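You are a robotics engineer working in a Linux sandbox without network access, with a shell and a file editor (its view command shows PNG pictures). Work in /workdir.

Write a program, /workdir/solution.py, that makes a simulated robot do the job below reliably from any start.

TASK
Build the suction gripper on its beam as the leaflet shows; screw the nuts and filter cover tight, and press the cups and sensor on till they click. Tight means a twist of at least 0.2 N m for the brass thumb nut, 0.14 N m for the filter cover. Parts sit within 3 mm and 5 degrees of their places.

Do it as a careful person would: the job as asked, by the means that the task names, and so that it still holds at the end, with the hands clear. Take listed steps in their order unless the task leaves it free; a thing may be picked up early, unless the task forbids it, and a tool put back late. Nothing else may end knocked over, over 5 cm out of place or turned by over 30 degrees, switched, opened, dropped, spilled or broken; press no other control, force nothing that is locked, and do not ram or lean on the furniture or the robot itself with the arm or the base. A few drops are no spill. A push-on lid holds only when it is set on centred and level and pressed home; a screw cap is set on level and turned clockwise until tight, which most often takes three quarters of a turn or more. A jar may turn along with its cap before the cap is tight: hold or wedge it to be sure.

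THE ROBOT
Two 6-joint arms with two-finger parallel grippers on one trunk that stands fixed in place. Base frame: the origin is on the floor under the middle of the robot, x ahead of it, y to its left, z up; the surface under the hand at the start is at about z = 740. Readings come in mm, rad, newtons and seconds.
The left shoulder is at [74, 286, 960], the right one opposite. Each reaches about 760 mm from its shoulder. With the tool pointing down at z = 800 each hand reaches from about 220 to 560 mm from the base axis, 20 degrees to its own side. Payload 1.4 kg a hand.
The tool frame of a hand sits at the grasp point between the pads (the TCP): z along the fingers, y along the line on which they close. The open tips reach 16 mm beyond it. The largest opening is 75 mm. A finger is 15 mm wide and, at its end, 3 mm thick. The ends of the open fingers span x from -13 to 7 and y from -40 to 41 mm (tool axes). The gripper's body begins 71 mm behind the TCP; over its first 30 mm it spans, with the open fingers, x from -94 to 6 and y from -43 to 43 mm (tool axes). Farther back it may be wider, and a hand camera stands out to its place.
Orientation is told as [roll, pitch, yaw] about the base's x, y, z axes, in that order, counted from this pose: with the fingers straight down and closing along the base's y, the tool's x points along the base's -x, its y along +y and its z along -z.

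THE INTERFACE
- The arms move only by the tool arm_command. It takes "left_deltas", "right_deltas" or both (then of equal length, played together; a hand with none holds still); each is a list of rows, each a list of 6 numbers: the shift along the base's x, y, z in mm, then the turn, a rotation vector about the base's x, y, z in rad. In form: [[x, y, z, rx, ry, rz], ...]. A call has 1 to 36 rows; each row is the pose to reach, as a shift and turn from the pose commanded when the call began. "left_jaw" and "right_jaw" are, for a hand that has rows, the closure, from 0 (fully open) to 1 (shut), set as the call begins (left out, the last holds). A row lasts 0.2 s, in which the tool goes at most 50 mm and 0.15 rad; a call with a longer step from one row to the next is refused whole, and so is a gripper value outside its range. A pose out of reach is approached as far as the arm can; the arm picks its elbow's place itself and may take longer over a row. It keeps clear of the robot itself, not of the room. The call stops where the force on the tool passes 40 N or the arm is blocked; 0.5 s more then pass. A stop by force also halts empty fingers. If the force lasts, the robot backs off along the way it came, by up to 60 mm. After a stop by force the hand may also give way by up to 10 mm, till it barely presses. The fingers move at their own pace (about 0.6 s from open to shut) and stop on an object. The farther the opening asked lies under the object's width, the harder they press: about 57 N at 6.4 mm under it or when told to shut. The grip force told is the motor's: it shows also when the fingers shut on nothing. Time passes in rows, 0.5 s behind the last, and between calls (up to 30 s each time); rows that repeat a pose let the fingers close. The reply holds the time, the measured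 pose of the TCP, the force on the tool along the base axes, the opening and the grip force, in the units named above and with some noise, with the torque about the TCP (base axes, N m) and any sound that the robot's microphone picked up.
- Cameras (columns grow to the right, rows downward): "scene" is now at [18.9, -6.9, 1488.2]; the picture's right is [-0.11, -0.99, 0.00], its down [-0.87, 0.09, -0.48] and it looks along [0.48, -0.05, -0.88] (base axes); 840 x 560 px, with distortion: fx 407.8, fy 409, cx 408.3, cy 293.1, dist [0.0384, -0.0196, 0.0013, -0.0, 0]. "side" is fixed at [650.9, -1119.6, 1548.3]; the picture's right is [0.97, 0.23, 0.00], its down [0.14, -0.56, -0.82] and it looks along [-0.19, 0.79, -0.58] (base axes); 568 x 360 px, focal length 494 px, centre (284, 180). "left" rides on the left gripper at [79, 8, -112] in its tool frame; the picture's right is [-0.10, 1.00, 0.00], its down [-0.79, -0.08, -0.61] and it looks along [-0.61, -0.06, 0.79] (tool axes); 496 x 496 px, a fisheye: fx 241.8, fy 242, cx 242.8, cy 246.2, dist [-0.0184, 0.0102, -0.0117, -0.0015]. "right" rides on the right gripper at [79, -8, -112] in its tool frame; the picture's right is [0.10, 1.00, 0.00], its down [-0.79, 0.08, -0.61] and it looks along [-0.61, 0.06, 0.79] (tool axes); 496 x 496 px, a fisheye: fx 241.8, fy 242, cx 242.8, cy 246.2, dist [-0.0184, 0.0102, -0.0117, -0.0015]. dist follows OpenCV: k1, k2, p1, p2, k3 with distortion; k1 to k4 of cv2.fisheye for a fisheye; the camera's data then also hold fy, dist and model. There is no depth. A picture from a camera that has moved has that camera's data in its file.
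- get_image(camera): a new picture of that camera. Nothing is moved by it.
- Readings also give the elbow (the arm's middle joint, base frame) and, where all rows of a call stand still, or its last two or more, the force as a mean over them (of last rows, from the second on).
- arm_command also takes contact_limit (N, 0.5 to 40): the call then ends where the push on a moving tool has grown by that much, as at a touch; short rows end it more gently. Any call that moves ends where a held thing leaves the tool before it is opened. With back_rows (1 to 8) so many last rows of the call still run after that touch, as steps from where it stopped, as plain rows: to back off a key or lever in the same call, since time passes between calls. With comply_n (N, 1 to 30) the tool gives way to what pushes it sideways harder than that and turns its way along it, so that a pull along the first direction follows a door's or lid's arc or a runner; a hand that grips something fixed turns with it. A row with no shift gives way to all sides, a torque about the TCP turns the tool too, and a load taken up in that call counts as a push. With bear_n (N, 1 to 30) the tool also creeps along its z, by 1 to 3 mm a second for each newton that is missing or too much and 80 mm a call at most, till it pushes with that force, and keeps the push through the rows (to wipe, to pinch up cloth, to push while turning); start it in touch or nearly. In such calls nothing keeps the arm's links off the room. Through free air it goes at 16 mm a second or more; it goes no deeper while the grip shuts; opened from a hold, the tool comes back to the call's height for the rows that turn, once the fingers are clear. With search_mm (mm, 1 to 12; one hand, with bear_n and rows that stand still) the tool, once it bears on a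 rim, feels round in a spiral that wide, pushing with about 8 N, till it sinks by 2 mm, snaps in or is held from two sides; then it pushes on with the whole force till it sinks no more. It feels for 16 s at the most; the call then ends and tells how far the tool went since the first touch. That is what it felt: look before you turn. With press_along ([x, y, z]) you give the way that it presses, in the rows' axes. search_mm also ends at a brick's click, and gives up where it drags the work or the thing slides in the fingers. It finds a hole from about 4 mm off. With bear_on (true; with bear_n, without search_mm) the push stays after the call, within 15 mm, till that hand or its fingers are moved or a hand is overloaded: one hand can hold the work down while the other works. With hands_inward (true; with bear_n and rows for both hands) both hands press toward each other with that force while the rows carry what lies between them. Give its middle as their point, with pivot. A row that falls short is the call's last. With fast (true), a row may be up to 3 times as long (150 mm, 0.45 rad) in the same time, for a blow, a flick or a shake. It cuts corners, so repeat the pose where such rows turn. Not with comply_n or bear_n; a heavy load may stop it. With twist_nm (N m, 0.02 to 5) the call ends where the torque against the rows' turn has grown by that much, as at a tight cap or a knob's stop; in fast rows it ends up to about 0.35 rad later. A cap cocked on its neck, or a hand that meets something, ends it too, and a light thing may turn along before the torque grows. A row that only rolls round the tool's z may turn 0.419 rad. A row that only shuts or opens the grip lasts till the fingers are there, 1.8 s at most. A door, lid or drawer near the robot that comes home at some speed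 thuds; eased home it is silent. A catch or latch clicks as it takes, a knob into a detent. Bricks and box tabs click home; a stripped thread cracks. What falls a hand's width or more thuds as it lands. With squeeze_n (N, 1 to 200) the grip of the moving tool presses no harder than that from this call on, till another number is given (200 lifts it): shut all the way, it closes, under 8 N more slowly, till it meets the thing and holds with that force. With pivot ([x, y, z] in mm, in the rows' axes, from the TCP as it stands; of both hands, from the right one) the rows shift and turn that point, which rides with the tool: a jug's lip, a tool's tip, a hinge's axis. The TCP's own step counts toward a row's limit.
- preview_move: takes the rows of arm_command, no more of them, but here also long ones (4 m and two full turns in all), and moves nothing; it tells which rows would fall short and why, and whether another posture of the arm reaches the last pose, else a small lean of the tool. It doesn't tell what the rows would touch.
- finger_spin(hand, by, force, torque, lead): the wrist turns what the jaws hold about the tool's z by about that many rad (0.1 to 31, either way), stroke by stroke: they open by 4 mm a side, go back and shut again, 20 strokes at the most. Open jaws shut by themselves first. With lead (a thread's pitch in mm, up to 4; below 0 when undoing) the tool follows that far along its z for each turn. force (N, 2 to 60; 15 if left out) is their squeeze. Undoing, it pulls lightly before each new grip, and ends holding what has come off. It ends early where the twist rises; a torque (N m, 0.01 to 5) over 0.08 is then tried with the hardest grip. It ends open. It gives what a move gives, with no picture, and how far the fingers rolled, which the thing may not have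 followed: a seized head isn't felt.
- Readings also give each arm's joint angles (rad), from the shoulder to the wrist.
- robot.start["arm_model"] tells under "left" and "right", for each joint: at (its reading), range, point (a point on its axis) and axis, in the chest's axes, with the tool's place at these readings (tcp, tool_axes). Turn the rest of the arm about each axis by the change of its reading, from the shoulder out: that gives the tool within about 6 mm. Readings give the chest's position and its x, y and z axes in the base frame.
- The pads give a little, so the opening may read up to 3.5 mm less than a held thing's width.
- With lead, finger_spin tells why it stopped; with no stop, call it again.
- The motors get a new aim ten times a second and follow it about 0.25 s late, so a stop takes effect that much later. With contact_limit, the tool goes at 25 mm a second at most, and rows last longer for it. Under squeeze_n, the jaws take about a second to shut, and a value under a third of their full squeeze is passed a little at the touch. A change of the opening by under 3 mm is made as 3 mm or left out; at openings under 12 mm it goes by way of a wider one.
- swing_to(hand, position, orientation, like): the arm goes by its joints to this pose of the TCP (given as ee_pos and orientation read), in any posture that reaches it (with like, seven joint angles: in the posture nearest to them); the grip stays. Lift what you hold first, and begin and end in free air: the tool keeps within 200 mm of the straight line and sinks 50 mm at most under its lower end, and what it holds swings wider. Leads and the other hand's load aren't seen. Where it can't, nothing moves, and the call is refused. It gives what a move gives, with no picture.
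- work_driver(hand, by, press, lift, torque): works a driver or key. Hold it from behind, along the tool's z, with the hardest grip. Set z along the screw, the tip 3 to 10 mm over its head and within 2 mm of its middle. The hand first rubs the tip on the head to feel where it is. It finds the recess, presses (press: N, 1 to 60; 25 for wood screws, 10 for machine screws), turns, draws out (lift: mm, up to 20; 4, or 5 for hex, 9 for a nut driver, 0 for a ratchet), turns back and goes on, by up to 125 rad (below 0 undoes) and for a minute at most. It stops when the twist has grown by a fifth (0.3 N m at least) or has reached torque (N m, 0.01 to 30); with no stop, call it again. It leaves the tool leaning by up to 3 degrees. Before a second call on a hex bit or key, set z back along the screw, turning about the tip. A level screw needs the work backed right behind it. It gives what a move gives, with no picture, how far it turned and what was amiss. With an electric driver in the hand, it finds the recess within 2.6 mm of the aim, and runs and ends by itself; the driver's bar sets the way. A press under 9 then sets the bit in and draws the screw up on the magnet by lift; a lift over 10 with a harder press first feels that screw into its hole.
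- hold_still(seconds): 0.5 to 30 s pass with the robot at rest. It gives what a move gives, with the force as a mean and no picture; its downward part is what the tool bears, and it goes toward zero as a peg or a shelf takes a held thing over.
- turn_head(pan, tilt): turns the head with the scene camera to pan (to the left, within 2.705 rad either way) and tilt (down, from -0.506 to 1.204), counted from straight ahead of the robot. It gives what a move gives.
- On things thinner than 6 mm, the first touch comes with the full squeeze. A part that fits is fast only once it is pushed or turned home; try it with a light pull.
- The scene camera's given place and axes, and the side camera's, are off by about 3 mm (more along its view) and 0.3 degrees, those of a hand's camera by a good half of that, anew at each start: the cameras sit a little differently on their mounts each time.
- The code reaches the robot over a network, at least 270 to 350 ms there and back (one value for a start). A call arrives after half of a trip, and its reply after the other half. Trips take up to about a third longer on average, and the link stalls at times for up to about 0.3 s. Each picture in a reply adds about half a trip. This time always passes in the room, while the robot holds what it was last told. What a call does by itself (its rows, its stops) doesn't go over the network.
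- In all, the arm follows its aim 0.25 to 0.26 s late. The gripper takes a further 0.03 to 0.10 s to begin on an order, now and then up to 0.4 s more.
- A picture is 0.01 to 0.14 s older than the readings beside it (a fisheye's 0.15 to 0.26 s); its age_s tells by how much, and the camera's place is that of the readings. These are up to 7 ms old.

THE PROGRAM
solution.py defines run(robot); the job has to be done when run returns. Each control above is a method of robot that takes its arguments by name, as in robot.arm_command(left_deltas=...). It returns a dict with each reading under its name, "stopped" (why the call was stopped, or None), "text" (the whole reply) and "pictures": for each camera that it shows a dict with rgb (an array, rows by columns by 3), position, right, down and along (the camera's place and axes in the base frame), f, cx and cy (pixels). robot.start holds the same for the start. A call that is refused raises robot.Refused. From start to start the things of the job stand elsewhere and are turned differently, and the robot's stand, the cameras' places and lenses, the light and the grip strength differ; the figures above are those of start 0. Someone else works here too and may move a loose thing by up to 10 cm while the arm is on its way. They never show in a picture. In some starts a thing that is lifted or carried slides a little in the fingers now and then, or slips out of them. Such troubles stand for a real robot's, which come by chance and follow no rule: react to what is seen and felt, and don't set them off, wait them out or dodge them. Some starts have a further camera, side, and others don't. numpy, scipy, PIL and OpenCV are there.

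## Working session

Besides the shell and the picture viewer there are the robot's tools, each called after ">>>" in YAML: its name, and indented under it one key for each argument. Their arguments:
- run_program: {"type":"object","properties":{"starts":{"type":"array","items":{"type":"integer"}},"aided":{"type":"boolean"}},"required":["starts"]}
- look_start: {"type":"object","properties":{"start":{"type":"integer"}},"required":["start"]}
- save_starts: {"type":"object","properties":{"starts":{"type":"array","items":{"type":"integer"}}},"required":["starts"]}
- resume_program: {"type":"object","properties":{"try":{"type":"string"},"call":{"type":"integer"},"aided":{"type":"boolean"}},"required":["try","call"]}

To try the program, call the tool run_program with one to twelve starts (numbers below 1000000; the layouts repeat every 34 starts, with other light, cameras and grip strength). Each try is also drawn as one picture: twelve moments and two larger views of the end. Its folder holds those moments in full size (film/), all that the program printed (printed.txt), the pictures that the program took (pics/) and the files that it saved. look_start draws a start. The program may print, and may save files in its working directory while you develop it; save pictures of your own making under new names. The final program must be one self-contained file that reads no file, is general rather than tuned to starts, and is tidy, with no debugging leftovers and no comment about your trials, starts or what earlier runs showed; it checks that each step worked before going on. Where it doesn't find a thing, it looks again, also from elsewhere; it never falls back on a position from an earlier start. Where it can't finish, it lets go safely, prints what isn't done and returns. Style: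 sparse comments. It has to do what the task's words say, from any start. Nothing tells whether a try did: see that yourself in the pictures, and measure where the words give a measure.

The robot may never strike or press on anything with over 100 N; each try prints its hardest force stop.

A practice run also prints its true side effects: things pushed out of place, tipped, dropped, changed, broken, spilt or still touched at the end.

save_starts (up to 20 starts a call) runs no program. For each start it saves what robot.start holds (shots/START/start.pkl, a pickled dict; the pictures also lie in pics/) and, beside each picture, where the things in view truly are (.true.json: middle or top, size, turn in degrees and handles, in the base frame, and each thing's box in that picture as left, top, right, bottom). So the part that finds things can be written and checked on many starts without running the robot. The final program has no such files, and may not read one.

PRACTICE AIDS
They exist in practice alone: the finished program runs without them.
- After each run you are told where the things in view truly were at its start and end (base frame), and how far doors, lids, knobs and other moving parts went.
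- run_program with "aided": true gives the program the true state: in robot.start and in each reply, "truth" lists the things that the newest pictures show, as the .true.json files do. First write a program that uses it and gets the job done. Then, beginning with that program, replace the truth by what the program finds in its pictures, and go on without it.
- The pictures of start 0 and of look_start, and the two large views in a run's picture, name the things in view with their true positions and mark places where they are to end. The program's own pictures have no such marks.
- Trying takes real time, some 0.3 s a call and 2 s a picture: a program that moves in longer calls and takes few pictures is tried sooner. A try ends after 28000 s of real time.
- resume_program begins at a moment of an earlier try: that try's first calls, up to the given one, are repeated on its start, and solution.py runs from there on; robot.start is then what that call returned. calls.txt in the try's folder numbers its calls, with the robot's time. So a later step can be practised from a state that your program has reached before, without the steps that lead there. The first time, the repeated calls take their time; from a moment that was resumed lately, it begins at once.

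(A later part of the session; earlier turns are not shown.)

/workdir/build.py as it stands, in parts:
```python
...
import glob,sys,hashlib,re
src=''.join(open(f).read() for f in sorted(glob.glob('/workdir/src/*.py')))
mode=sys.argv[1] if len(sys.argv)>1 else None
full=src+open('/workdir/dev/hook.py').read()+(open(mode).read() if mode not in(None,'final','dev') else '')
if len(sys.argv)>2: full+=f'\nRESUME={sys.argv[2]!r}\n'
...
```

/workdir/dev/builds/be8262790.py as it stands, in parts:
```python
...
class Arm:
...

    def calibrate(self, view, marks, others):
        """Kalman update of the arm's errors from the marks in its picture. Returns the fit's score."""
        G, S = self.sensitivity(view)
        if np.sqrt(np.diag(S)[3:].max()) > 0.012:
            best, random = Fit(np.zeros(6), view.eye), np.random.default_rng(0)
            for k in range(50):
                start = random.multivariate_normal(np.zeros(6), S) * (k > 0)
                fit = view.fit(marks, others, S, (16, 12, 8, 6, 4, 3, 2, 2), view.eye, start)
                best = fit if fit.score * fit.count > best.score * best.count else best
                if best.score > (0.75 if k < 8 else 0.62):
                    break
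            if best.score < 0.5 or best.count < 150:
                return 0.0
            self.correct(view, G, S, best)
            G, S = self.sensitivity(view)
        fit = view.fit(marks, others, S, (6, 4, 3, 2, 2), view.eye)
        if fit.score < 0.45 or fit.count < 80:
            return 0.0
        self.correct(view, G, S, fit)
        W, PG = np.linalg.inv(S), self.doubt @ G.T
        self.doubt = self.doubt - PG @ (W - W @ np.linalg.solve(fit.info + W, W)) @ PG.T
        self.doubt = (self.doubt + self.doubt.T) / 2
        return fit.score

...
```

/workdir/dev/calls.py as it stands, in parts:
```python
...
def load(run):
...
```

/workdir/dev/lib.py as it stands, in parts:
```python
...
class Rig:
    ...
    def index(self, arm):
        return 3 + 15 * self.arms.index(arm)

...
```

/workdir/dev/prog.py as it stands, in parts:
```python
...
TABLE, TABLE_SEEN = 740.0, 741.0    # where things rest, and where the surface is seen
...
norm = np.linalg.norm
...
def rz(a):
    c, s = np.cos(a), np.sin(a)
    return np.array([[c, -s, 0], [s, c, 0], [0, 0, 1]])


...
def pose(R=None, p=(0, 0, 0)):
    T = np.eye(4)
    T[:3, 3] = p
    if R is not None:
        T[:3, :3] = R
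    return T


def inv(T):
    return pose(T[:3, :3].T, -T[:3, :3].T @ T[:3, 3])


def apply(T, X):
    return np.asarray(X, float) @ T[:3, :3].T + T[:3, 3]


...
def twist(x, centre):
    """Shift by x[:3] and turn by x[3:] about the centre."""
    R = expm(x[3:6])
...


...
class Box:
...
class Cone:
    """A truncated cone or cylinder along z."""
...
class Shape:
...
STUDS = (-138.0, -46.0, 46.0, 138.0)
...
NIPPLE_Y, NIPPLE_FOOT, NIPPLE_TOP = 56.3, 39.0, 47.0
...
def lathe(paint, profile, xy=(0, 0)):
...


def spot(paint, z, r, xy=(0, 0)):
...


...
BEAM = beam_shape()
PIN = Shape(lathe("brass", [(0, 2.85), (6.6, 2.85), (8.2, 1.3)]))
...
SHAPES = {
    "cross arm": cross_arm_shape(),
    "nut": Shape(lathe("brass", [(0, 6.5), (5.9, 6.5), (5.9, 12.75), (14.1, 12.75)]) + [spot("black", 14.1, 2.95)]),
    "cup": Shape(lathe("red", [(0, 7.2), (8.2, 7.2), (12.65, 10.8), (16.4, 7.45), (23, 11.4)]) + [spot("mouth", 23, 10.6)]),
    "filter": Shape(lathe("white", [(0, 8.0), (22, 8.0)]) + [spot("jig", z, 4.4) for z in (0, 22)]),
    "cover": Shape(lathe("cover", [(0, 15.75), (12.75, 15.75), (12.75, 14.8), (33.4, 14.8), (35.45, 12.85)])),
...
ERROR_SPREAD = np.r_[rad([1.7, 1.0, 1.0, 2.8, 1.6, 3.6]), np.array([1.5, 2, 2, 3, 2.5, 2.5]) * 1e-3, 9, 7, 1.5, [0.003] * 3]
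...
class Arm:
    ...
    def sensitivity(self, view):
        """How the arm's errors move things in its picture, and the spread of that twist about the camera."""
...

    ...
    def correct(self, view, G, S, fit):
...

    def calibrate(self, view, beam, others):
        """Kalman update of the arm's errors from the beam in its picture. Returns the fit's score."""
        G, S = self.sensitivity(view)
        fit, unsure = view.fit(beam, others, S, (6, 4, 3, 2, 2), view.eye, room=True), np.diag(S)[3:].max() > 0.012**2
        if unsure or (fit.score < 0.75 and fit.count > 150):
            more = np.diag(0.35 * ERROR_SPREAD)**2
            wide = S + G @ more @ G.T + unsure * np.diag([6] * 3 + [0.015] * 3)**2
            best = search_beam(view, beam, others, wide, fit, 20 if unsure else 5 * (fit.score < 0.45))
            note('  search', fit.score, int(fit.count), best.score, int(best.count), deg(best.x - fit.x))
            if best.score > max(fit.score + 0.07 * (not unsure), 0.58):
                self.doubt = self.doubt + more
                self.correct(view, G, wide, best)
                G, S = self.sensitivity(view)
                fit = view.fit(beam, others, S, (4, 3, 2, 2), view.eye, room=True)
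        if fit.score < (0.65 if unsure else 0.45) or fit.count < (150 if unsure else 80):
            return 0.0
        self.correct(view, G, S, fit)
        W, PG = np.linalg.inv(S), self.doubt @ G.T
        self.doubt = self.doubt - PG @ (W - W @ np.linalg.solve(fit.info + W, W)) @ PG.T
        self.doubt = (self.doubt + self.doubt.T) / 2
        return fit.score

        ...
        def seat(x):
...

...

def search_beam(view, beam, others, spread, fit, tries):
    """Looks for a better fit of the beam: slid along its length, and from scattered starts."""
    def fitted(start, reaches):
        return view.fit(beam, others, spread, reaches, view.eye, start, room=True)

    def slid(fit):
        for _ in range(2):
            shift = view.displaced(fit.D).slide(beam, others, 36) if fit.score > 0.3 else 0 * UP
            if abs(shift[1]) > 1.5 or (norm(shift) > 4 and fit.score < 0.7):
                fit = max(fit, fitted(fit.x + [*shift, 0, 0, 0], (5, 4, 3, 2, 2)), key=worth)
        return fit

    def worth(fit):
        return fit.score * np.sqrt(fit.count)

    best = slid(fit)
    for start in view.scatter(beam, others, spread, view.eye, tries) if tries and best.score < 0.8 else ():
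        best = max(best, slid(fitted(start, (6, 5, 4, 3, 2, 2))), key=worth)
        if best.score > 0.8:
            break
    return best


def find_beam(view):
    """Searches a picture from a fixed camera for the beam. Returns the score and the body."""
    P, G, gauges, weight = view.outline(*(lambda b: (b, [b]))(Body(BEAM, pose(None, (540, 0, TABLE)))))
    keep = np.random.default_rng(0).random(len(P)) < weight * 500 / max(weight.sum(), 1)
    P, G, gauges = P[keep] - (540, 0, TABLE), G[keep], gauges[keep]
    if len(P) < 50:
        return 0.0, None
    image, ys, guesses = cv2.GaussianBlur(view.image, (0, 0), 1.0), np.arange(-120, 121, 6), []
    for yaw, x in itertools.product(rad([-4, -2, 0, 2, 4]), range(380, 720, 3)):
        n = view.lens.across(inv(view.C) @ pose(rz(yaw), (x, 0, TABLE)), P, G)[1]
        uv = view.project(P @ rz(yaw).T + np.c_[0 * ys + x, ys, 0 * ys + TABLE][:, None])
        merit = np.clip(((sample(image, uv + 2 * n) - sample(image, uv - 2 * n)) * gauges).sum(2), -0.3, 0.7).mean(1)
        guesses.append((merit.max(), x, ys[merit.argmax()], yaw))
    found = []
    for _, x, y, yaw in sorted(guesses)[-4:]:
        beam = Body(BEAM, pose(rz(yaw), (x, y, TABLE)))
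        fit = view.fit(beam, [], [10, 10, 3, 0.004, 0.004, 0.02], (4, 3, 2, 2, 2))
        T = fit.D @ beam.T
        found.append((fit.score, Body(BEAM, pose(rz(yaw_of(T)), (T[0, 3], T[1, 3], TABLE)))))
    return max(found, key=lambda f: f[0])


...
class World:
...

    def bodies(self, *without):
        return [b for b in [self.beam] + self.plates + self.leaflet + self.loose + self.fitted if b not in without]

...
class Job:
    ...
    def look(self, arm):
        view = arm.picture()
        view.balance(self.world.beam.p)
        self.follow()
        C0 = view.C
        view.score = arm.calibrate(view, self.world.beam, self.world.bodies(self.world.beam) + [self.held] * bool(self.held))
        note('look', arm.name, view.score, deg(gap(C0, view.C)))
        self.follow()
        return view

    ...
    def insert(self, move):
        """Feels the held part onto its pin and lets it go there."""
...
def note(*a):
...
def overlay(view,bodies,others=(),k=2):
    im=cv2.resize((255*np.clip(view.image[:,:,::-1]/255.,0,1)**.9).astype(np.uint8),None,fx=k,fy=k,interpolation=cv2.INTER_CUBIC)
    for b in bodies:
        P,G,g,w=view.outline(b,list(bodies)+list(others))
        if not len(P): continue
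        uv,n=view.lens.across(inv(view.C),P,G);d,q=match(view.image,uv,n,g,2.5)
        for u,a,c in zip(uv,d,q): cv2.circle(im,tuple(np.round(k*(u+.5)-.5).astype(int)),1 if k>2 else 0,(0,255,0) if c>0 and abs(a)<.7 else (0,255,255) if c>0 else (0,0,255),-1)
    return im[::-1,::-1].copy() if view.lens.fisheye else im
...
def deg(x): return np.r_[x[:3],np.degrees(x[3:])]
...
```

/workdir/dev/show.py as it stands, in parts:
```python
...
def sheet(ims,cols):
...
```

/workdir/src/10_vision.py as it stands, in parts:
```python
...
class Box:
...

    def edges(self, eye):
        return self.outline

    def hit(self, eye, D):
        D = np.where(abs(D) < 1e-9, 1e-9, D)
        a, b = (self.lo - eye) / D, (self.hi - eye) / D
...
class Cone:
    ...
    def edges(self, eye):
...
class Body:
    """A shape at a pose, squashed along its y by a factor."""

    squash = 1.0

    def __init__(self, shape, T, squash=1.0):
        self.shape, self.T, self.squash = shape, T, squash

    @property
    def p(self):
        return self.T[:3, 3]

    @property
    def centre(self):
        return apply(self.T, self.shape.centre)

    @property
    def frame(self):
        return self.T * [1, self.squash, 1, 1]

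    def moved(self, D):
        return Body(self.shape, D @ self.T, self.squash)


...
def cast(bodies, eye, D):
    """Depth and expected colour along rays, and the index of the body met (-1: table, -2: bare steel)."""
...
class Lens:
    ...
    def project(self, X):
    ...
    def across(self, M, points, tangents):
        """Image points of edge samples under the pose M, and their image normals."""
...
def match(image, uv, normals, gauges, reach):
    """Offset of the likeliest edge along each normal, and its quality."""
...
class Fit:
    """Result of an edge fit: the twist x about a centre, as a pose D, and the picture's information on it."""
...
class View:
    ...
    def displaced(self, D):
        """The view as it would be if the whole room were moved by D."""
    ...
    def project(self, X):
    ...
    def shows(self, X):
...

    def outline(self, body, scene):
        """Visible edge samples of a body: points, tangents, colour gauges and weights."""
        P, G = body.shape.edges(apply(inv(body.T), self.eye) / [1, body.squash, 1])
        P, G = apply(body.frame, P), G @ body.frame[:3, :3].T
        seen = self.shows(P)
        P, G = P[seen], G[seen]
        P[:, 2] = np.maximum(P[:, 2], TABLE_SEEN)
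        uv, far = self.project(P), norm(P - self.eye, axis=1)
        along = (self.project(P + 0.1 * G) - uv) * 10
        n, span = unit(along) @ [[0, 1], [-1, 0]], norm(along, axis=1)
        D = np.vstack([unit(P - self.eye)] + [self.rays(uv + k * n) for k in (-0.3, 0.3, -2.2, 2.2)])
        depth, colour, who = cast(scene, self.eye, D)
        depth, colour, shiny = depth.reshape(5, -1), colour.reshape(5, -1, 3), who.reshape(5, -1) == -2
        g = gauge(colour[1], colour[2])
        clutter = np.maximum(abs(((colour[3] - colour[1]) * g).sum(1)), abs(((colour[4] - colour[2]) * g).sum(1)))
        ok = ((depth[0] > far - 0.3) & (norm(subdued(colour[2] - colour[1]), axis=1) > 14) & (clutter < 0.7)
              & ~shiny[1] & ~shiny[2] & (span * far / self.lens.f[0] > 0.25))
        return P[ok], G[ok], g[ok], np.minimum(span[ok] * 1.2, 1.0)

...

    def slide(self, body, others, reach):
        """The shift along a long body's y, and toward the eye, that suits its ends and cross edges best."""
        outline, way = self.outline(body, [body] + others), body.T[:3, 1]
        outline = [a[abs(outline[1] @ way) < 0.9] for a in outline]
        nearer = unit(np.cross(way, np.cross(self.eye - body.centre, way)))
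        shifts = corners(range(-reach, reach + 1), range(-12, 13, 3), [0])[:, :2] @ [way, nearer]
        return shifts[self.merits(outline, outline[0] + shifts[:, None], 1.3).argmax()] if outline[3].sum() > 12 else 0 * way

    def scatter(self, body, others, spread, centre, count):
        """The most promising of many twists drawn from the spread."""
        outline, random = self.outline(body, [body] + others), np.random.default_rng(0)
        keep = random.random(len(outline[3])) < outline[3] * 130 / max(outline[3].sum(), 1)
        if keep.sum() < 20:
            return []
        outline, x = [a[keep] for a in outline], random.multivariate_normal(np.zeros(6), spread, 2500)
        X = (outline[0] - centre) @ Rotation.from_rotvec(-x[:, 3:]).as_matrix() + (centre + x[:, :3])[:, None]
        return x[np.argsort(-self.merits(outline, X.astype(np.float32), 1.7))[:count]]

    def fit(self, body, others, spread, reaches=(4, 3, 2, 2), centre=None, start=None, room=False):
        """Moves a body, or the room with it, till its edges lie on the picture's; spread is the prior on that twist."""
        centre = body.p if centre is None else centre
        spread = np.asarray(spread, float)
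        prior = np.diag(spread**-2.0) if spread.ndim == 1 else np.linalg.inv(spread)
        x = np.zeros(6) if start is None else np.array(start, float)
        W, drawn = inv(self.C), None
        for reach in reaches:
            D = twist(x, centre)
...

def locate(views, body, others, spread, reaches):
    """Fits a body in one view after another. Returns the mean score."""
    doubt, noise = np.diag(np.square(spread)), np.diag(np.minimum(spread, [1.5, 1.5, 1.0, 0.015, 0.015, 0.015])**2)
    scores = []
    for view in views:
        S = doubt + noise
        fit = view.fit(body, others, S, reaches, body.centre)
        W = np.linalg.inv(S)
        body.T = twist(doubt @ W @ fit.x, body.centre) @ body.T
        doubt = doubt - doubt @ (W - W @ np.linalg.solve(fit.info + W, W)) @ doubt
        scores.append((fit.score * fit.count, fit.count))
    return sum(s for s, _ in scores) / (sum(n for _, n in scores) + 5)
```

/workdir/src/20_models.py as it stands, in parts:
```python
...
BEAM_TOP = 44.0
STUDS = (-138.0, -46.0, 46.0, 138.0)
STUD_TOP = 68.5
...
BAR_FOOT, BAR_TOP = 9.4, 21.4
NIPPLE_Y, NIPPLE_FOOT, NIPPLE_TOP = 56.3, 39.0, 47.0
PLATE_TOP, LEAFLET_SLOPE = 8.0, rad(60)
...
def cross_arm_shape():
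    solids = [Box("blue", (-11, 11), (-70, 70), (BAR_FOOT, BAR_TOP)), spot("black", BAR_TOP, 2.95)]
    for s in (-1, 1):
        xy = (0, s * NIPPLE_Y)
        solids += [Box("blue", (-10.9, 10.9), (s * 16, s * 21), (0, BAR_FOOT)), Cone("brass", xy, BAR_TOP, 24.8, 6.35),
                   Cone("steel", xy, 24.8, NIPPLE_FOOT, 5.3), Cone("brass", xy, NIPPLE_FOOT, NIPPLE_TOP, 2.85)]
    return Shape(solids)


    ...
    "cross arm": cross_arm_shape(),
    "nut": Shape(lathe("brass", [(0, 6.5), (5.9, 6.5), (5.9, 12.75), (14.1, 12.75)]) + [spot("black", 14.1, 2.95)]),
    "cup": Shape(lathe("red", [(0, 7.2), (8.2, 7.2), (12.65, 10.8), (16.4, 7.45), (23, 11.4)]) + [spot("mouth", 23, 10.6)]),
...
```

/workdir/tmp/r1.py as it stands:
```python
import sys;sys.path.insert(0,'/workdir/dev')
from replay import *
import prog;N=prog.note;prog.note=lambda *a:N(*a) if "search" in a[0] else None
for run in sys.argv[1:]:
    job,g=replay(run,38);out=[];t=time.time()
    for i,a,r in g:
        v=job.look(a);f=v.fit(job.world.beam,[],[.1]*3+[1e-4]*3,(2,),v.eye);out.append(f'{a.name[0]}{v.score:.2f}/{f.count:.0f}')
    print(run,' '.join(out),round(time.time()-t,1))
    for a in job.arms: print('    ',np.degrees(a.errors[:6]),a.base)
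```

```bash
cd /workdir; python3 - <<'E'
import re,glob
for p in glob.glob('src/*.py')+['dev/lib.py','tmp/r1.py']:
    s=open(p).read()
    t=re.sub(r'(?<!def )\b(view|v)\.fit\(([\w.]+), ', r'\1.fit([\2], ', s)
    if t!=s: open(p,'w').write(t); print(p)
p='src/10_vision.py'; s=open(p).read()
a=s.index("    def fit(self, body"); b=s.index("def locate")
s=s[:a]+'''    def fit(self, bodies, others, spread, reaches=(4, 3, 2, 2), centre=None, start=None, room=False):
        """Moves the bodies, or the room with them, till their edges lie on the picture's; spread is the prior on that twist."""
        centre = bodies[0].p if centre is None else centre
        spread = np.asarray(spread, float)
        prior = np.diag(spread**-2.0) if spread.ndim == 1 else np.linalg.inv(spread)
        x = np.zeros(6) if start is None else np.array(start, float)
        W, drawn = inv(self.C), None
        for reach in reaches:
            D = twist(x, centre)
            if drawn is None or abs(self.lens.project(apply(W @ D, P)) - drawn).max() > 2.5:
                view, now = (self.displaced(D), bodies) if room else (self, [b.moved(D) for b in bodies])
                P, G, gauges, weight = map(np.concatenate, zip(*(view.outline(b, now + others) for b in now)))
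                if len(P) < 8:
                    return Fit(x, centre)
                drawn, slop = view.project(P), np.hypot(1, 0.45 * self.lens.f[0] / norm(P - view.eye, axis=1))
                if not room:
                    P, G = apply(inv(D), P), G @ D[:3, :3]
            uv, n = self.lens.across(W @ D, P, G)
            offset, quality = match(self.image, uv, n, gauges, reach)
            steps = np.diag([1e-2] * 3 + [1e-4] * 3)
            J = np.stack([((self.lens.project(apply(W @ twist(x + e, centre), P)) - uv) * n).sum(1) / e.sum()
                          for e in steps], 1)
            scale, dx = np.maximum(0.3 * reach, 0.55 * slop), np.zeros(6)
            for _ in range(4):
                w = quality * weight / (1 + ((offset - J @ dx) / scale)**2)**2 / (1.6 * np.maximum(1, scale))**2
                info = (J.T * w) @ J
                dx = np.linalg.solve(info + prior, (J.T * w) @ offset - prior @ x)
            x = x + dx
        agree = quality * np.exp(-0.5 * ((offset - J @ dx) / (0.64 * slop))**2)
        return Fit(x, centre, info, float(weight @ agree / weight.sum()), float(weight.sum()))


'''+s[b:]
open(p,'w').write(s)

p='src/30_arm.py'; s=open(p).read()
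a=s.index("    def calibrate("); b=s.index("        if fit.score < (0.65")
s=s[:a]+'''    def calibrate(self, view, marks, others):
        """Kalman update of the arm's errors from the beam and what is fixed on it. Returns the fit's score."""
        G, S = self.sensitivity(view)
        fit, unsure = view.fit(marks, others, S, (6, 4, 3, 2, 2), view.eye, room=True), np.diag(S)[3:].max() > 0.012**2
        if unsure or (fit.score < 0.62 and fit.count > 150):
            more = np.diag(0.35 * ERROR_SPREAD)**2
            wide = S + G @ more @ G.T + unsure * np.diag([6] * 3 + [0.015] * 3)**2
            best = search_beam(view, marks, others, wide, fit, 20 if unsure else 5 * (fit.score < 0.45))
            note('  search', fit.score, int(fit.count), best.score, int(best.count), deg(best.x - fit.x))
            if best.score > max(fit.score + 0.07 * (not unsure), 0.58):
                self.doubt = self.doubt + more
                self.correct(view, G, wide, best)
                G, S = self.sensitivity(view)
                fit = view.fit(marks, others, S, (4, 3, 2, 2), view.eye, room=True)
'''+s[b:]
s=s.replace("def search_beam(view, beam, others, spread, fit, tries):","def search_beam(view, marks, others, spread, fit, tries):")
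s=s.replace("return view.fit([beam], others, spread, reaches, view.eye, start, room=True)","return view.fit(marks, others, spread, reaches, view.eye, start, room=True)")
s=s.replace(".slide(beam, others, 36)",".slide(marks, others, 36)").replace("view.scatter(beam, others,","view.scatter(marks, others,")
open(p,'w').write(s)

p='src/10_vision.py'; s=open(p).read()
s=s.replace('''    def outline(self, body, scene):
        """Visible edge samples of a body: points, tangents, colour gauges and weights."""
        P, G = body.shape.edges(apply(inv(body.T), self.eye) / [1, body.squash, 1])
        P, G = apply(body.frame, P), G @ body.frame[:3, :3].T
        seen = self.shows(P)
''','''    def outline(self, bodies, others):
        """Visible edge samples of the bodies: points, tangents, colour gauges and weights."""
        P, G = map(np.vstack, zip(*(body.edges(self.eye) for body in bodies)))
        seen = self.shows(P)
''').replace("cast(scene, self.eye, D)\n        depth, colour, shiny","cast(bodies + others, self.eye, D)\n        depth, colour, shiny")
s=s.replace('''    @property
    def frame(self):
        return self.T * [1, self.squash, 1, 1]
''','''    def edges(self, eye):
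        P, G = self.shape.edges(apply(inv(self.T), eye) / [1, self.squash, 1])
        frame = self.T * [1, self.squash, 1, 1]
        return apply(frame, P), G @ frame[:3, :3].T
''')
s=s.replace("map(np.concatenate, zip(*(view.outline(b, now + others) for b in now)))","view.outline(now, others)")
s=s.replace('''    def slide(self, body, others, reach):
        """The shift along a long body's y, and toward the eye, that suits its ends and cross edges best."""
        outline, way = self.outline(body, [body] + others), body.T[:3, 1]
''','''    def slide(self, bodies, others, reach):
        """The shift along the first body's y, and toward the eye, that suits the cross edges best."""
        outline, way = self.outline(bodies, others), bodies[0].T[:3, 1]
''').replace("np.cross(self.eye - body.centre, way)","np.cross(self.eye - bodies[0].centre, way)")
s=s.replace("def scatter(self, body, others,","def scatter(self, bodies, others,").replace("outline, random = self.outline(body, [body] + others)","outline, random = self.outline(bodies, others)")
open(p,'w').write(s)
p='src/30_arm.py'; s=open(p).read()
s=s.replace("view.outline(*(lambda b: (b, [b]))(Body(BEAM, pose(None, (540, 0, TABLE)))))","view.outline([Body(BEAM, pose(None, (540, 0, TABLE)))], [])")
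open(p,'w').write(s)
p='dev/hook.py'; s=open(p).read()
s=s.replace("view.outline(b,list(bodies)+list(others))","view.outline([b],[o for o in list(bodies)+list(others) if o is not b])")
open(p,'w').write(s)
p='src/60_job.py'; s=open(p).read()
s=s.replace('''        view.score = arm.calibrate(view, self.world.beam, self.world.bodies(self.world.beam) + [self.held] * bool(self.held))
''','''        marks = self.world.marks
        view.score = arm.calibrate(view, marks, self.world.bodies(*marks) + [self.held] * bool(self.held))
''')
open(p,'w').write(s)
p='src/40_world.py'; s=open(p).read()
s=s.replace('''    def bodies(self, *without):''','''    @property
    def marks(self):
        """The things whose places are known best."""
        return [self.beam] + [seat for seat in self.seats if seat.fast and seat.kind in ("cross arm", "nut")]

    def bodies(self, *without):''')
open(p,'w').write(s)
E
grep -n "outline(\|\.frame\|\.fit(" src/*.py | cut -c1-170; python3 build.py; cat > tmp/c3.py <<'E'
import sys,glob;sys.path.insert(0,'/workdir/dev')
from prog import *
from show import sheet
ims=[]
for n in (637,643,739,744,747,937,944,1061,1063,1156,1163,1173):
    v,Ts,shapes,others=pickle.load(open(f'runs/034_start0/v/{n:04d}_held.pkl','rb'));v.image=v.image.astype(np.float32)
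    beam=[o for o in others if o.shape.radius>200 and len(o.shape.solids)>10][0]
    marks=[beam]+[o for o in others if o.shape.radius<100 and o.p[2]>760 and o.shape.solids[0].paint!='red']
    for m in marks[1:]:
        L=inv(beam.T)@m.T;m.T=beam.T@pose(rz(np.pi/2),(0,min(STUDS,key=lambda y:abs(y-L[1,3])),34.6 if m.shape.radius>50 else 56))
    rest=[o for o in others if o not in marks];t=time.time()
    f=v.fit(marks,rest,[2]*3+[.01]*3,(6,4,3,2,2),v.eye,room=True);t=time.time()-t;v.C=inv(f.D)@v.C
    bar=min([m for m in marks[1:] if m.shape.radius>50],key=lambda m:norm(m.p-Ts[0][:3,3]))
    y=v.fit([bar],[o for o in others if o is not bar],[.01]*3+[1e-4,1e-4,.02],(5,4,3,3))
    p=min((apply(bar.T,[0,s*NIPPLE_Y,NIPPLE_FOOT]) for s in(-1,1)),key=lambda p:norm(p-Ts[0][:3,3]))
    b=Body(SHAPES['cup'],inv(f.D)@Ts[0]);g=max((v.fit([Body(PIN,pose(None,p))],[b],[1.5,1.5,.5,1e-4,1e-4,1e-4],(4,3,3),start=[0,s,0,0,0,0]) for s in(-1.5,0,1.5)),key=lambda f:f.score)
    print(n,round(f.score,2),int(f.count),deg(f.x),round(t,2),'yaw',round(y.score,2),np.degrees(y.x[5]).round(2),'pin',round(g.score,2),g.x[:3])
    if n in(1156,1163,739,1063): ims.append(overlay(v,marks,rest,1.6)[250:])
cv2.imwrite('tmp/a.png',sheet(ims,2))
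E
python3 tmp/c3.py
```

```text
src/40_world.py
src/10_vision.py
src/60_job.py
src/30_arm.py
dev/lib.py
src/10_vision.py:327:    def outline(self, bodies, others):
src/10_vision.py:354:        outline, way = self.outline(bodies, others), bodies[0].T[:3, 1]
src/10_vision.py:362:        outline, random = self.outline(bodies, others), np.random.default_rng(0)
src/10_vision.py:381:                P, G, gauges, weight = view.outline(now, others)
src/10_vision.py:408:        fit = view.fit([body], others, S, reaches, body.centre)
src/30_arm.py:299:        fit, unsure = view.fit(marks, others, S, (6, 4, 3, 2, 2), view.eye, room=True), np.diag(S)[3:].max() > 0.012**2
src/30_arm.py:309:                fit = view.fit(marks, others, S, (4, 3, 2, 2), view.eye, room=True)
src/30_arm.py:345:        return view.fit(marks, others, spread, reaches, view.eye, start, room=True)
src/30_arm.py:367:    P, G, gauges, weight = view.outline([Body(BEAM, pose(None, (540, 0, TABLE)))], [])
src/30_arm.py:381:        fit = view.fit([beam], [], [10, 10, 3, 0.004, 0.004, 0.02], (4, 3, 2, 2, 2))
src/40_world.py:271:        gone = [p for p in near if self.absent(view, p, view.fit([p], self.around(p), spread, (5, 3, 2), p.centre))]
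src/60_job.py:183:        fit = view.fit([part], others, S, (6, 4, 3, 2, 2), part.centre)
src/60_job.py:186:            wide = view.fit([part], others, S, (14, 10, 6, 4, 3, 2, 2), part.centre)
src/60_job.py:210:            fit = view.fit([bar], self.world.around(bar) + [part], [0.3, 0.3, 0.1, 0.003, 0.003, 0.02], (4, 3, 2, 2))
src/60_job.py:217:        fit = view.fit([part], others, S, (5, 3, 2, 2), part.centre)
src/60_job.py:223:            slid = max((view.fit([part], others, S, (10, 7, 5, 3, 2, 2), part.centre, x) for x in starts), key=lambda f: f.score)
src/60_job.py:242:        fit = max((view.fit([seat], others, spread, (5, 3, 2, 2), start=x) for x in starts), key=lambda f: f.score)
637 0.61 1501 [ 0.97 -1.83 -0.8   0.4   0.25  0.09] 0.12 yaw 0.46 0.08 pin 0.81 [ 0.55 -0.23  0.04]
643 0.59 1458 [ 0.59 -0.86 -0.16  0.3   0.24  0.1 ] 0.06 yaw 0.43 0.04 pin 0.76 [ 0.4  -0.23  0.02]
739 0.59 1458 [ 1.67 -2.48 -1.1   0.53  0.43  0.07] 0.11 yaw 0.38 0.09 pin 0.83 [ 0.61 -0.16  0.04]
744 0.59 1464 [ 0.69 -0.44  0.35  0.48  0.32  0.1 ] 0.06 yaw 0.42 0.05 pin 0.73 [-0.14 -0.69 -0.04]
747 0.58 1469 [ 0.99 -1.8   0.4   0.59  0.33  0.14] 0.06 yaw 0.39 0.04 pin 0.0 [ 0.  -1.5  0. ]
937 0.62 1443 [ 0.95  1.01 -0.02 -0.31  0.3  -0.07] 0.06 yaw 0.64 -0.01 pin 0.78 [ 0.56 -0.39  0.09]
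944 0.61 1415 [ 1.05  1.6  -0.02 -0.51  0.33 -0.2 ] 0.06 yaw 0.6 0.04 pin 0.84 [-0.46  0.15 -0.05]
1061 0.63 1448 [ 0.74  0.45  0.47 -0.26  0.27 -0.06] 0.06 yaw 0.65 0.02 pin 0.87 [ 0.53 -0.42  0.09]
1063 0.6 1435 [ 1.03  3.16  0.21 -0.42  0.37 -0.05] 0.11 yaw 0.54 0.01 pin 0.77 [-0.1   0.07 -0.02]
1156 0.58 1511 [0.26 0.4  1.4  0.58 0.16 0.11] 0.11 yaw 0.57 -0.11 pin 0.85 [0.2  0.33 0.02]
1163 0.56 1546 [ 0.47 -0.76 -0.67  0.35  0.33 -0.31] 0.07 yaw 0.55 -0.1 pin 0.77 [-0.17  0.09 -0.02]
1173 0.55 1541 [ 0.44  0.01 -0.    0.5   0.3  -0.06] 0.12 yaw 0.53 -0.12 pin 0.77 [0.08 0.1  0.01]
```

View /workdir/tmp/a.png

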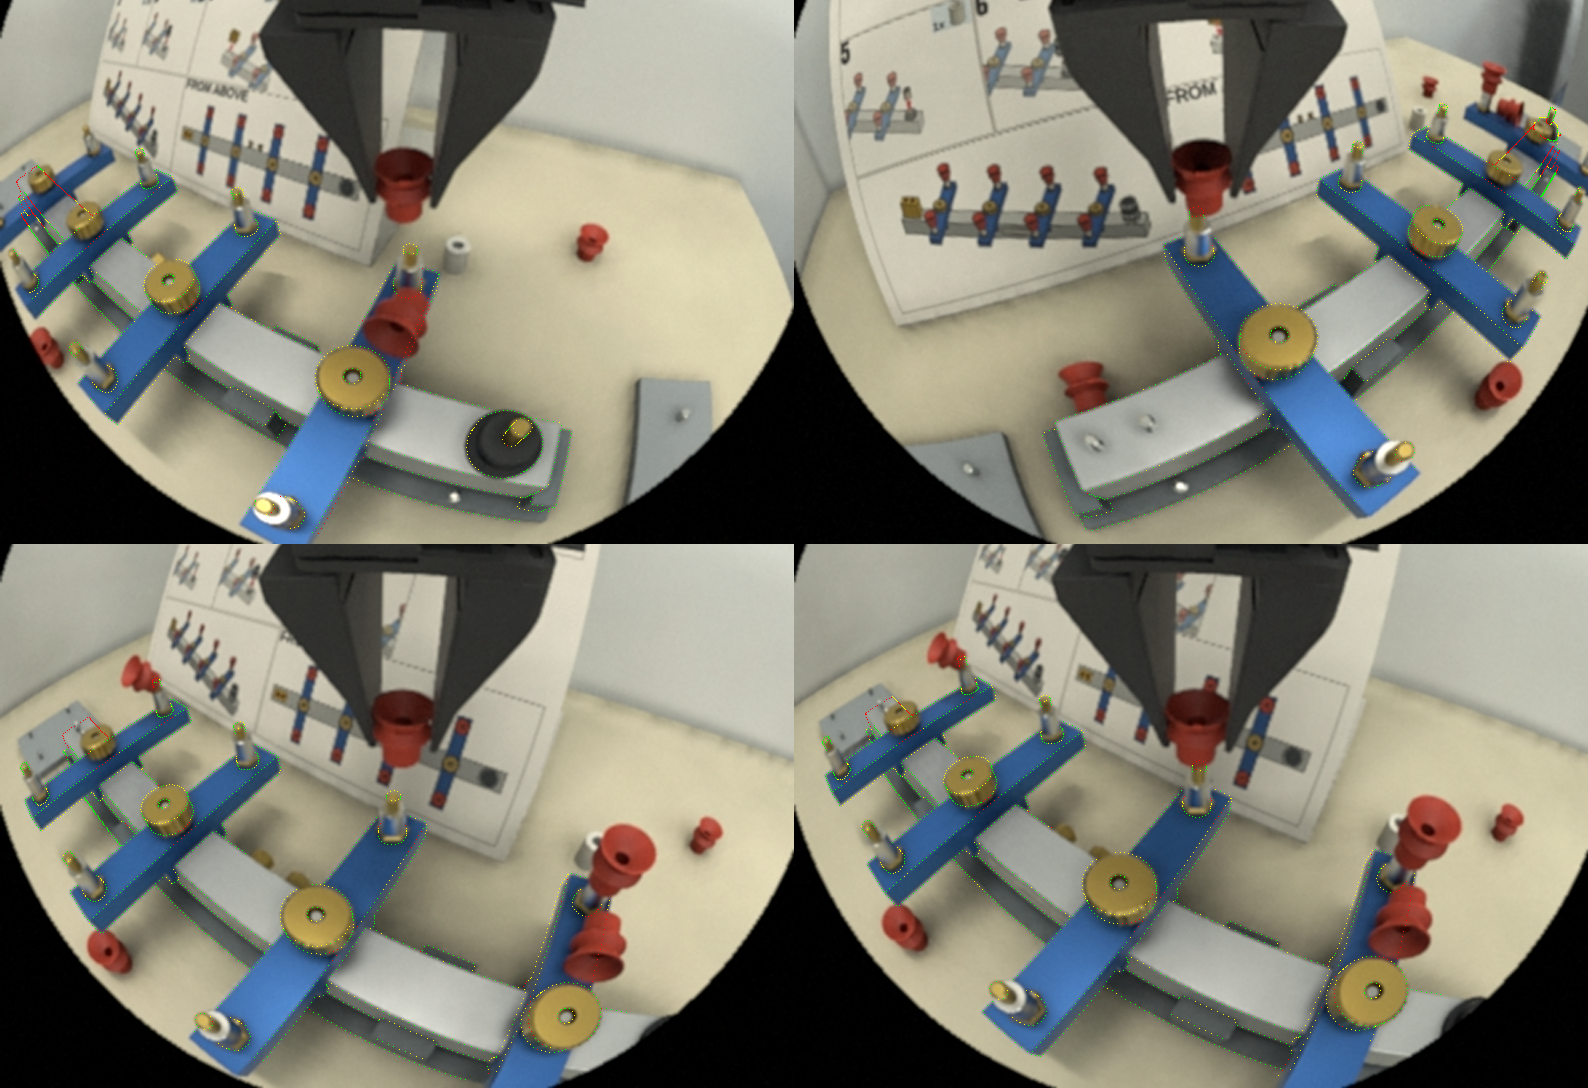

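```bash
cd /workdir; cat > tmp/c4.py <<'E'
import sys,glob;sys.path.insert(0,'/workdir/dev')
from prog import *
V=[]
for run,ns in (('034_start0',(637,739,937,1061,1156,1173)),):
    for n in ns: V+=glob.glob(f'runs/{run}/v/{n:04d}_held.pkl')
V+=sorted(glob.glob('runs/034_start0/v/*_inspect.pkl'))[-14::3]+[f for f in sorted(glob.glob('runs/034_start0/v/*_measure.pkl')) if int(f.split('/')[-1][:4])>640][::2]
V+=sorted(glob.glob('runs/034_start7/v/*_measure.pkl'))[-12::3]+sorted(glob.glob('runs/034_start10/v/*_measure.pkl'))[-12::3]
D=[]
for f in V:
    v,Ts,shapes,others=pickle.load(open(f,'rb'));v.image=v.image.astype(np.float32)
    beam=[o for o in others if o.shape.radius>200 and len(o.shape.solids)>10][0]
    near=[o for o in others if o.shape.radius<100 and o.p[2]>760 and o.shape.solids[0].paint!='red']
    ys=[(o.shape.radius>50,min(STUDS,key=lambda y:abs(y-(inv(beam.T)@o.T)[1,3]))) for o in near]
    rest=[o for o in others if o not in near and o is not beam]+[Body(s[0],T,s[1]) for s,T in zip(shapes,Ts)]
    D.append([v,beam.T,ys,rest,np.zeros(6)])
P=dict(w=11,l=70,foot=9.4,top=21.4,ny=56.3,hex=6.35,hz=24.8,nf=39,nt=47,nr=12.75,nz=5.9,ntop=14.1,hole=2.95,tab0=16,tab1=21,tabz=0,bw=15,btop=44,bbot=14.4,s1=46,s2=138,pr=2.85)
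def score(P,keep=False):
    g=type('G',(),P)
    sol=[Box("blue",(-g.w,g.w),(-g.l,g.l),(g.foot,g.top))]
    for s in(-1,1):
        xy=(0,s*g.ny);sol+=[Box("blue",(-g.w+.1,g.w-.1),(s*g.tab0,s*g.tab1),(g.tabz,g.foot)),Cone("brass",xy,g.top,g.hz,g.hex),Cone("steel",xy,g.hz,g.nf,5.3),Cone("brass",xy,g.nf,g.nt,g.pr)]
    bar=Shape(sol);nut=Shape(lathe("brass",[(g.top-21.4,6.5),(g.nz,6.5),(g.nz,g.nr),(g.ntop,g.nr)])+[spot("black",g.ntop,g.hole)])
    B=Shape([Box("alu",(-g.bw,g.bw),(-220,220),(g.bbot,g.btop))]+BEAM.solids[1:])
    tot=[]
    for d in D:
        v,T,ys,rest,x=d
        m=[Body(B,T)]+[Body(bar if b else nut,T@pose(rz(np.pi/2),(0,np.sign(y)*(g.s1 if abs(y)<50 else g.s2),34.6 if b else 56))) for b,y in ys]
        f=v.fit(m,rest,[2]*3+[.01]*3,(6,4,3,2,2) if keep else (2,2),v.eye,x,room=True);tot.append(f.score)
        if keep: d[4]=f.x
    return np.mean(tot) if not keep else np.array(tot)
print(len(D),score(P,True))
for rnd,step in enumerate((.5,.3,.2)):
    for k in P:
        base=score(P);a,b=(score({**P,k:P[k]+s*step}) for s in(-1,1))
        d=np.clip(.5*(a-b)/min(a-2*base+b,-1e-4),-2,2)*step
        if score({**P,k:P[k]+d})>base: P[k]=round(P[k]+d,2)
    print(score(P,True).mean(),{k:float(v) for k,v in P.items()},flush=True)
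print(score(P,True))
E
timeout 560 python3 tmp/c4.py
```

```text
22 [0.61 0.59 0.62 0.63 0.58 0.56 0.59 0.59 0.57 0.56 0.57 0.62 0.61 0.61 0.61 0.57 0.76 0.64 0.61 0.62 0.68 0.67]
0.6588058963938991 {'w': 10.54, 'l': 69.66, 'foot': 9.89, 'top': 21.77, 'ny': 56.15, 'hex': 5.94, 'hz': 23.8, 'nf': 38.65, 'nt': 46.81, 'nr': 12.44, 'nz': 5.81, 'ntop': 13.88, 'hole': 3.14, 'tab0': 15.68, 'tab1': 20.53, 'tabz': 1.0, 'bw': 14.93, 'btop': 43.73, 'bbot': 14.17, 's1': 45.8, 's2': 138.65, 'pr': 2.85}
0.682655374699425 {'w': 10.9, 'l': 69.6, 'foot': 10.49, 'top': 21.77, 'ny': 56.15, 'hex': 5.34, 'hz': 23.2, 'nf': 38.45, 'nt': 46.81, 'nr': 12.57, 'nz': 5.67, 'ntop': 13.88, 'hole': 3.16, 'tab0': 15.68, 'tab1': 20.53, 'tabz': 1.33, 'bw': 14.91, 'btop': 43.73, 'bbot': 14.17, 's1': 45.91, 's2': 138.73, 'pr': 2.85}
0.687900237606827 {'w': 10.89, 'l': 69.66, 'foot': 10.38, 'top': 21.72, 'ny': 56.07, 'hex': 5.19, 'hz': 22.8, 'nf': 38.51, 'nt': 46.81, 'nr': 12.57, 'nz': 5.67, 'ntop': 13.78, 'hole': 3.16, 'tab0': 15.68, 'tab1': 20.59, 'tabz': 1.57, 'bw': 14.9, 'btop': 43.82, 'bbot': 14.17, 's1': 45.93, 's2': 138.78, 'pr': 2.85}
[0.7  0.69 0.71 0.72 0.68 0.66 0.7  0.69 0.63 0.61 0.69 0.7  0.69 0.7  0.7  0.65 0.77 0.69 0.67 0.71 0.69 0.68]
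```

```bash
cd /workdir; python3 - <<'E'
p='src/20_models.py'; s=open(p).read()
s=s.replace("STUDS = (-138.0, -46.0, 46.0, 138.0)","STUDS = (-138.7, -46.2, 46.2, 138.7)")
s=s.replace("NIPPLE_Y, NIPPLE_FOOT, NIPPLE_TOP = 56.3, 39.0, 47.0","NIPPLE_Y, NIPPLE_FOOT, NIPPLE_TOP = 56.15, 38.5, 46.7")
s=s.replace('''Box("blue", (-11, 11), (-70, 70), (BAR_FOOT, BAR_TOP)), spot("black", BAR_TOP, 2.95)]''','''Box("blue", (-10.9, 10.9), (-69.7, 69.7), (10.3, 21.7)), spot("black", 21.7, 3.1)]''')
s=s.replace('''[Box("blue", (-10.9, 10.9), (s * 16, s * 21), (0, BAR_FOOT)), Cone("brass", xy, BAR_TOP, 24.8, 6.35),
                   Cone("steel", xy, 24.8, NIPPLE_FOOT, 5.3),''','''[Box("blue", (-10.8, 10.8), (s * 15.7, s * 20.6), (0, 10.3)), Cone("steel", xy, 21.7, 24.8, 6.9),
                   Cone("steel", xy, 24.8, NIPPLE_FOOT, 5.3),''')
s=s.replace('''[(0, 6.5), (5.9, 6.5), (5.9, 12.75), (14.1, 12.75)]) + [spot("black", 14.1, 2.95)]''','''[(0, 6.5), (5.8, 6.5), (5.8, 12.6), (13.9, 12.6)]) + [spot("black", 13.9, 3.1)]''')
open(p,'w').write(s)
E
python3 build.py; cat tmp/w1.py; cat tmp/p1.py; cat build.py; cat dev/mock.py | head -80
```

```text
import sys;sys.path.insert(0,'/workdir/dev')
from data import *
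ims=[]
for s in eval(sys.argv[1]):
    run=f'033_start{s}';V,beam=good(run);w=World(beam);t=time.time();w.map_table(V);t1=time.time()
    print(s,'leaflet',[(b.p-beam.p,np.degrees(yaw_of(b.T))) for b in w.leaflet],'plates',[(b.p[:2]-beam.p[:2],round(np.degrees(yaw_of(b.T)))) for b in w.plates],GRID[w.top].min(0)-beam.p[:2],GRID[w.top].max(0)-beam.p[:2])
    w.search(V);print('time',t1-t,time.time()-t1,{k:w.missing(k) for k in NEEDED})
    T=truth_of(run);E=[]
    for p in w.loose:
        t=min(T,key=lambda t:norm(t['centre'][:2]-p.centre[:2]));e=p.centre-t['centre']
        if norm(e)<25:
            E.append(e)
            if abs(np.degrees(tilt_of(p.T))-t['tilt'])>3: print('TILT',p.kind,t['tilt'],np.degrees(tilt_of(p.T)))
    print('err',np.mean(E,0),np.abs(E-np.mean(E,0)).max(0),len(E))
    pickle.dump(w,open(f'/workdir/tmp/world{s}.pkl','wb'))
import sys;sys.path.insert(0,'/workdir/dev');sys.path.insert(0,'/workdir/tmp')
from data import *
import mock
from wv import plan_view
def describe(m): return f"{m.cost:5.1f} {m.part.kind:9s} at {m.part.centre[:2].round()} tilt {np.degrees(tilt_of(m.part.T)):.0f} {m.hold.arm.name} h{m.hold.handle.point,m.hold.handle.axis,m.hold.handle.lift} o{m.hold.opening:.0f} pick({np.degrees(wrap(m.heading)):.0f},{np.degrees(m.lean):.0f}) -> {'SEAT '+str(m.seat.p[:2].round()) if m.seat else m.spot} ({np.degrees(wrap(m.end_heading)):.0f},{np.degrees(m.end_lean):.0f})"
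def simulate(w,arms,verbose=True):
    n=0;t0=time.time()
    for kind in NEEDED:
        while any(not s.filled for s in w.seats if s.kind==kind):
            t=time.time();P=Planner(w,arms);m=P.next_move(kind);n+=1
            if m.part is None or n>60: print('STUCK',kind,[p.centre.round() for p in w.loose if p.kind==kind]);return
            extra=''
            if m.seat:
                m.seat.filled=True;w.loose.remove(m.part)
                if kind in('nut','cover'): a,l,h0,h1=Planner(w,arms).sweep(m.seat,HANDLES[kind][0].width+14);extra=f'sweep {a.name} {np.degrees([l,h0,h1]).round()}'
                if kind in('cup','sensor'): a,h,l=Planner(w,arms).stance(m.seat.p+UP*22,0,TIP,m.seat);extra=f'press {a.name} {np.degrees([h,l]).round()}'
            else:
                D=grasp_pose(np.r_[m.spot,750],m.end_heading,m.end_lean)@inv(grasp_pose(m.hold.point,m.heading,m.lean));T=D@m.part.T
                if verbose: line=describe(m)
                R=T[:3,:3]
                if R[2,2]>.9: R=rz(yaw_of(T))
                else: ax=np.cross(R[:,2],UP);R=expm(-unit(ax)*np.arcsin(R[2,2]))@R
                new=w.resting(m.part.kind,R,apply(T,m.part.shape.centre)[:2]);w.loose[w.loose.index(m.part)]=new
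            if verbose: print(describe(m),extra,f'{time.time()-t:.1f}s')
    print('moves',n,'time',round(time.time()-t0))
if __name__=='__main__':
  for s in eval(sys.argv[1]):
    old=pickle.load(open(f'/workdir/tmp/world{s}.pkl','rb'));w=World(old.beam);w.plates=old.plates;w.leaflet=[Body(LEAFLET,b.T) for b in old.leaflet];w.top=old.top;w.wall=GRID[w.top][:,1].max()
    w.loose=[Part(p.kind,p.T) for p in old.loose];print('=====',s,w.beam.p,w.wall)
    start=type('R',(),dict(start=pickle.load(open(f'/workdir/shots/{s}/start.pkl','rb'))))
    simulate(w,[Arm(start,h) for h in SIDE])
"""build.py            -> dev/prog.py only
   build.py dev [RESUME] -> solution.py that loads src + hook (development only)
   build.py FILE       -> the same with FILE appended
   build.py final      -> self-contained solution.py"""
import glob,sys,hashlib,re
src=''.join(open(f).read() for f in sorted(glob.glob('/workdir/src/*.py')))
mode=sys.argv[1] if len(sys.argv)>1 else None
full=src+open('/workdir/dev/hook.py').read()+(open(mode).read() if mode not in(None,'final','dev') else '')
if len(sys.argv)>2: full+=f'\nRESUME={sys.argv[2]!r}\n'
open('/workdir/dev/prog.py','w').write(full)
if mode=='final':
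    out=''.join(l for l in src.splitlines(True) if not re.match(r'\s*(note|snap|checkpoint|probe_note)\(|\s*robot = tap\(|\s*job = restored\(|\s*C0 = ',l))
    compile(out,'solution.py','exec');open('/workdir/solution.py','w').write(out)
elif mode:
    f='/workdir/dev/builds/b%s.py'%hashlib.md5(full.encode()).hexdigest()[:8];open(f,'w').write(full)
    open('/workdir/solution.py','w').write(f'''import importlib.util,sys
spec=importlib.util.spec_from_file_location('prog',{f!r});prog=sys.modules['prog']=importlib.util.module_from_spec(spec);spec.loader.exec_module(prog)
run=prog.guarded
''')
"""Offline stand-in: perfect tracking up to a dead band, drawn pictures, no contact."""
import sys,os,json,glob,pickle;sys.path.insert(0,'/workdir/dev')
import prog;from prog import *
NAMES={'blue cross arm':'cross arm','white filter element':'filter','brass thumb nut':'nut','red suction cup':'cup'}
def truth(s):
    T={}
    for f in glob.glob(f'/workdir/shots/{s}/pics/*.true.json'):
        for t in json.load(open(f))['things']: T[(t['name'],tuple(t['centre']))]=t
    return list(T.values())
class Mock:
    class Refused(Exception): pass
    def __init__(s,n):
        s.start=pickle.load(open(f'/workdir/shots/{n}/start.pkl','rb'));s.start['truth']=truth(n);s.t=0
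        s.q={h:np.delete(s.start[h+'_joint angles'],2) for h in SIDE};s.aim={h:forward(h,s.q[h]) for h in SIDE};s.open={h:75 for h in SIDE}
        s.bodies=[Body(BEAM,pose(None,[*pickle.load(open('/workdir/tmp/beams.pkl','rb'))[n][:2,3],740]))]+[Body(SHAPES[NAMES[t['name']]],pose(rz(rad(t['yaw'])),[*t['centre'][:2],t['foot_top_z'][0]])) for t in s.start['truth']]
        if os.path.exists(f'/workdir/tmp/world{n}.pkl'):
            w=pickle.load(open(f'/workdir/tmp/world{n}.pkl','rb'));s.bodies=[w.beam]+w.plates+[Body(LEAFLET,b.T) for b in w.leaflet]+w.loose;s.loose=w.loose
        s.held=None;s.turns=0
        s.seat={h:Arm(s,h).seat_camera(View(s.start['pictures'][h]))[1] for h in SIDE}
    def reply(s):
        r=dict(t=s.t,stopped=None,text='')
        for h in SIDE: r.update({h+'_joint angles':np.insert(s.q[h],2,0).round(3).tolist(),h+'_opening':s.open[h],h+'_contact_force':[0,0,0],h+'_torque':[0,0,0],h+'_grip_force':0})
        return r
    def arm_command(s,**kw):
        for h in SIDE:
            if h+'_deltas' not in kw: continue
            last=s.aim[h];assert 1<=len(kw[h+'_deltas'])<=36
            for row in kw[h+'_deltas']:
                T=twist(np.array(row),s.aim[h][:3,3])@s.aim[h];g=gap(last,T);last=T;k=3 if kw.get('fast') else 1
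                if norm(g[:3])>50*k or norm(g[3:])>.15*k: raise s.Refused('step')
                band,sag=Arm.friction(type('A',(),dict(name=h)),s.q[h]);c=inverse(h,T)-sag
                s.q[h]=s.q[h]+(np.clip(s.q[h],c-band*1.55,c+band*1.55)-s.q[h])*PULSE_GAIN if k==3 else np.clip(s.q[h],c-band,c+band);s.t+=.2
            s.aim[h]=last
            T=forward(h,s.q[h]+FLEX*gravity(h,s.q[h]));extra={}
            if s.held and s.held[0]==h: s.held[1].T=T@s.held[2]
            if h+'_jaw' in kw:
                o=75*(1-kw[h+'_jaw']);s.open[h]=o
                for p in s.loose:
                    for hd in HANDLES[p.kind]:
                        if norm(apply(p.T,hd.point)-apply(T,GRIP))<7 and o<hd.width and s.open[h]==o:
                            s.open[h]=max(hd.width-1,o)
                            if not s.held and 'twist_nm' not in kw and p.p[2]<765: s.held=(h,p,inv(T)@p.T)
                            if 'twist_nm' in kw:
                                home=796 if p.kind=='nut' else 788.5;p.T=raised(p.T,-min(1.5,p.p[2]-home))
                                if p.p[2]<home+.1: extra['stopped']='torque'
                if s.open[h]==o and s.held and o>21:
                    p=s.held[1];s.held=None
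                    if p.p[2]<765:
                        R=p.T[:3,:3];k=abs(R[2]).argmax();ax=np.cross(R[:,k]*np.sign(R[2,k]),UP);R=expm(unit(ax)*np.arcsin(norm(ax)))@R;p.T=World(s.bodies[0]).resting(p.kind,R,p.centre[:2]).T
                    else: p.T=pose(rz(yaw_of(p.T)),(*p.p[:2],740+{'cross arm':34.6,'nut':62,'cup':73.6,'filter':54.8,'cover':54,'sensor':44}[p.kind]))
            if s.open[h]<1: extra['heard']='snap'
            extra[h+'_torque']=[0,0,.7]
        s.t+=.8;return {**s.reply(),**extra}
    def hold_still(s,seconds): return s.reply()
    def get_image(s,camera):
        p=dict(s.start['pictures'][camera])
        if camera in SIDE:
            C=forward(camera,s.q[camera]+FLEX*gravity(camera,s.q[camera]))@s.seat[camera];L=Lens(p)
            g=np.stack(np.meshgrid(np.arange(496),np.arange(496)),-1).reshape(-1,2)
            if not hasattr(s,'D'): s.D=L.rays(g)
            D=s.D@C[:3,:3].T;d,c,w=cast(s.bodies,C[:3,3],D);X=C[:3,3]+D*d[:,None]-s.bodies[0].p;c[(w==-1)&((abs(X[:,1])>467)|(X[:,0]<-265)|(X[:,0]>345))]=(60,60,62)
            p['rgb']=cv2.GaussianBlur(c.reshape(496,496,3),(0,0),.7).astype(np.uint8)
        return dict(pictures={camera:p})
if __name__=='__main__':
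    os.makedirs('/workdir/tmp/mock',exist_ok=True);os.chdir('/workdir/tmp/mock');run(Mock(int(sys.argv[1])))
```

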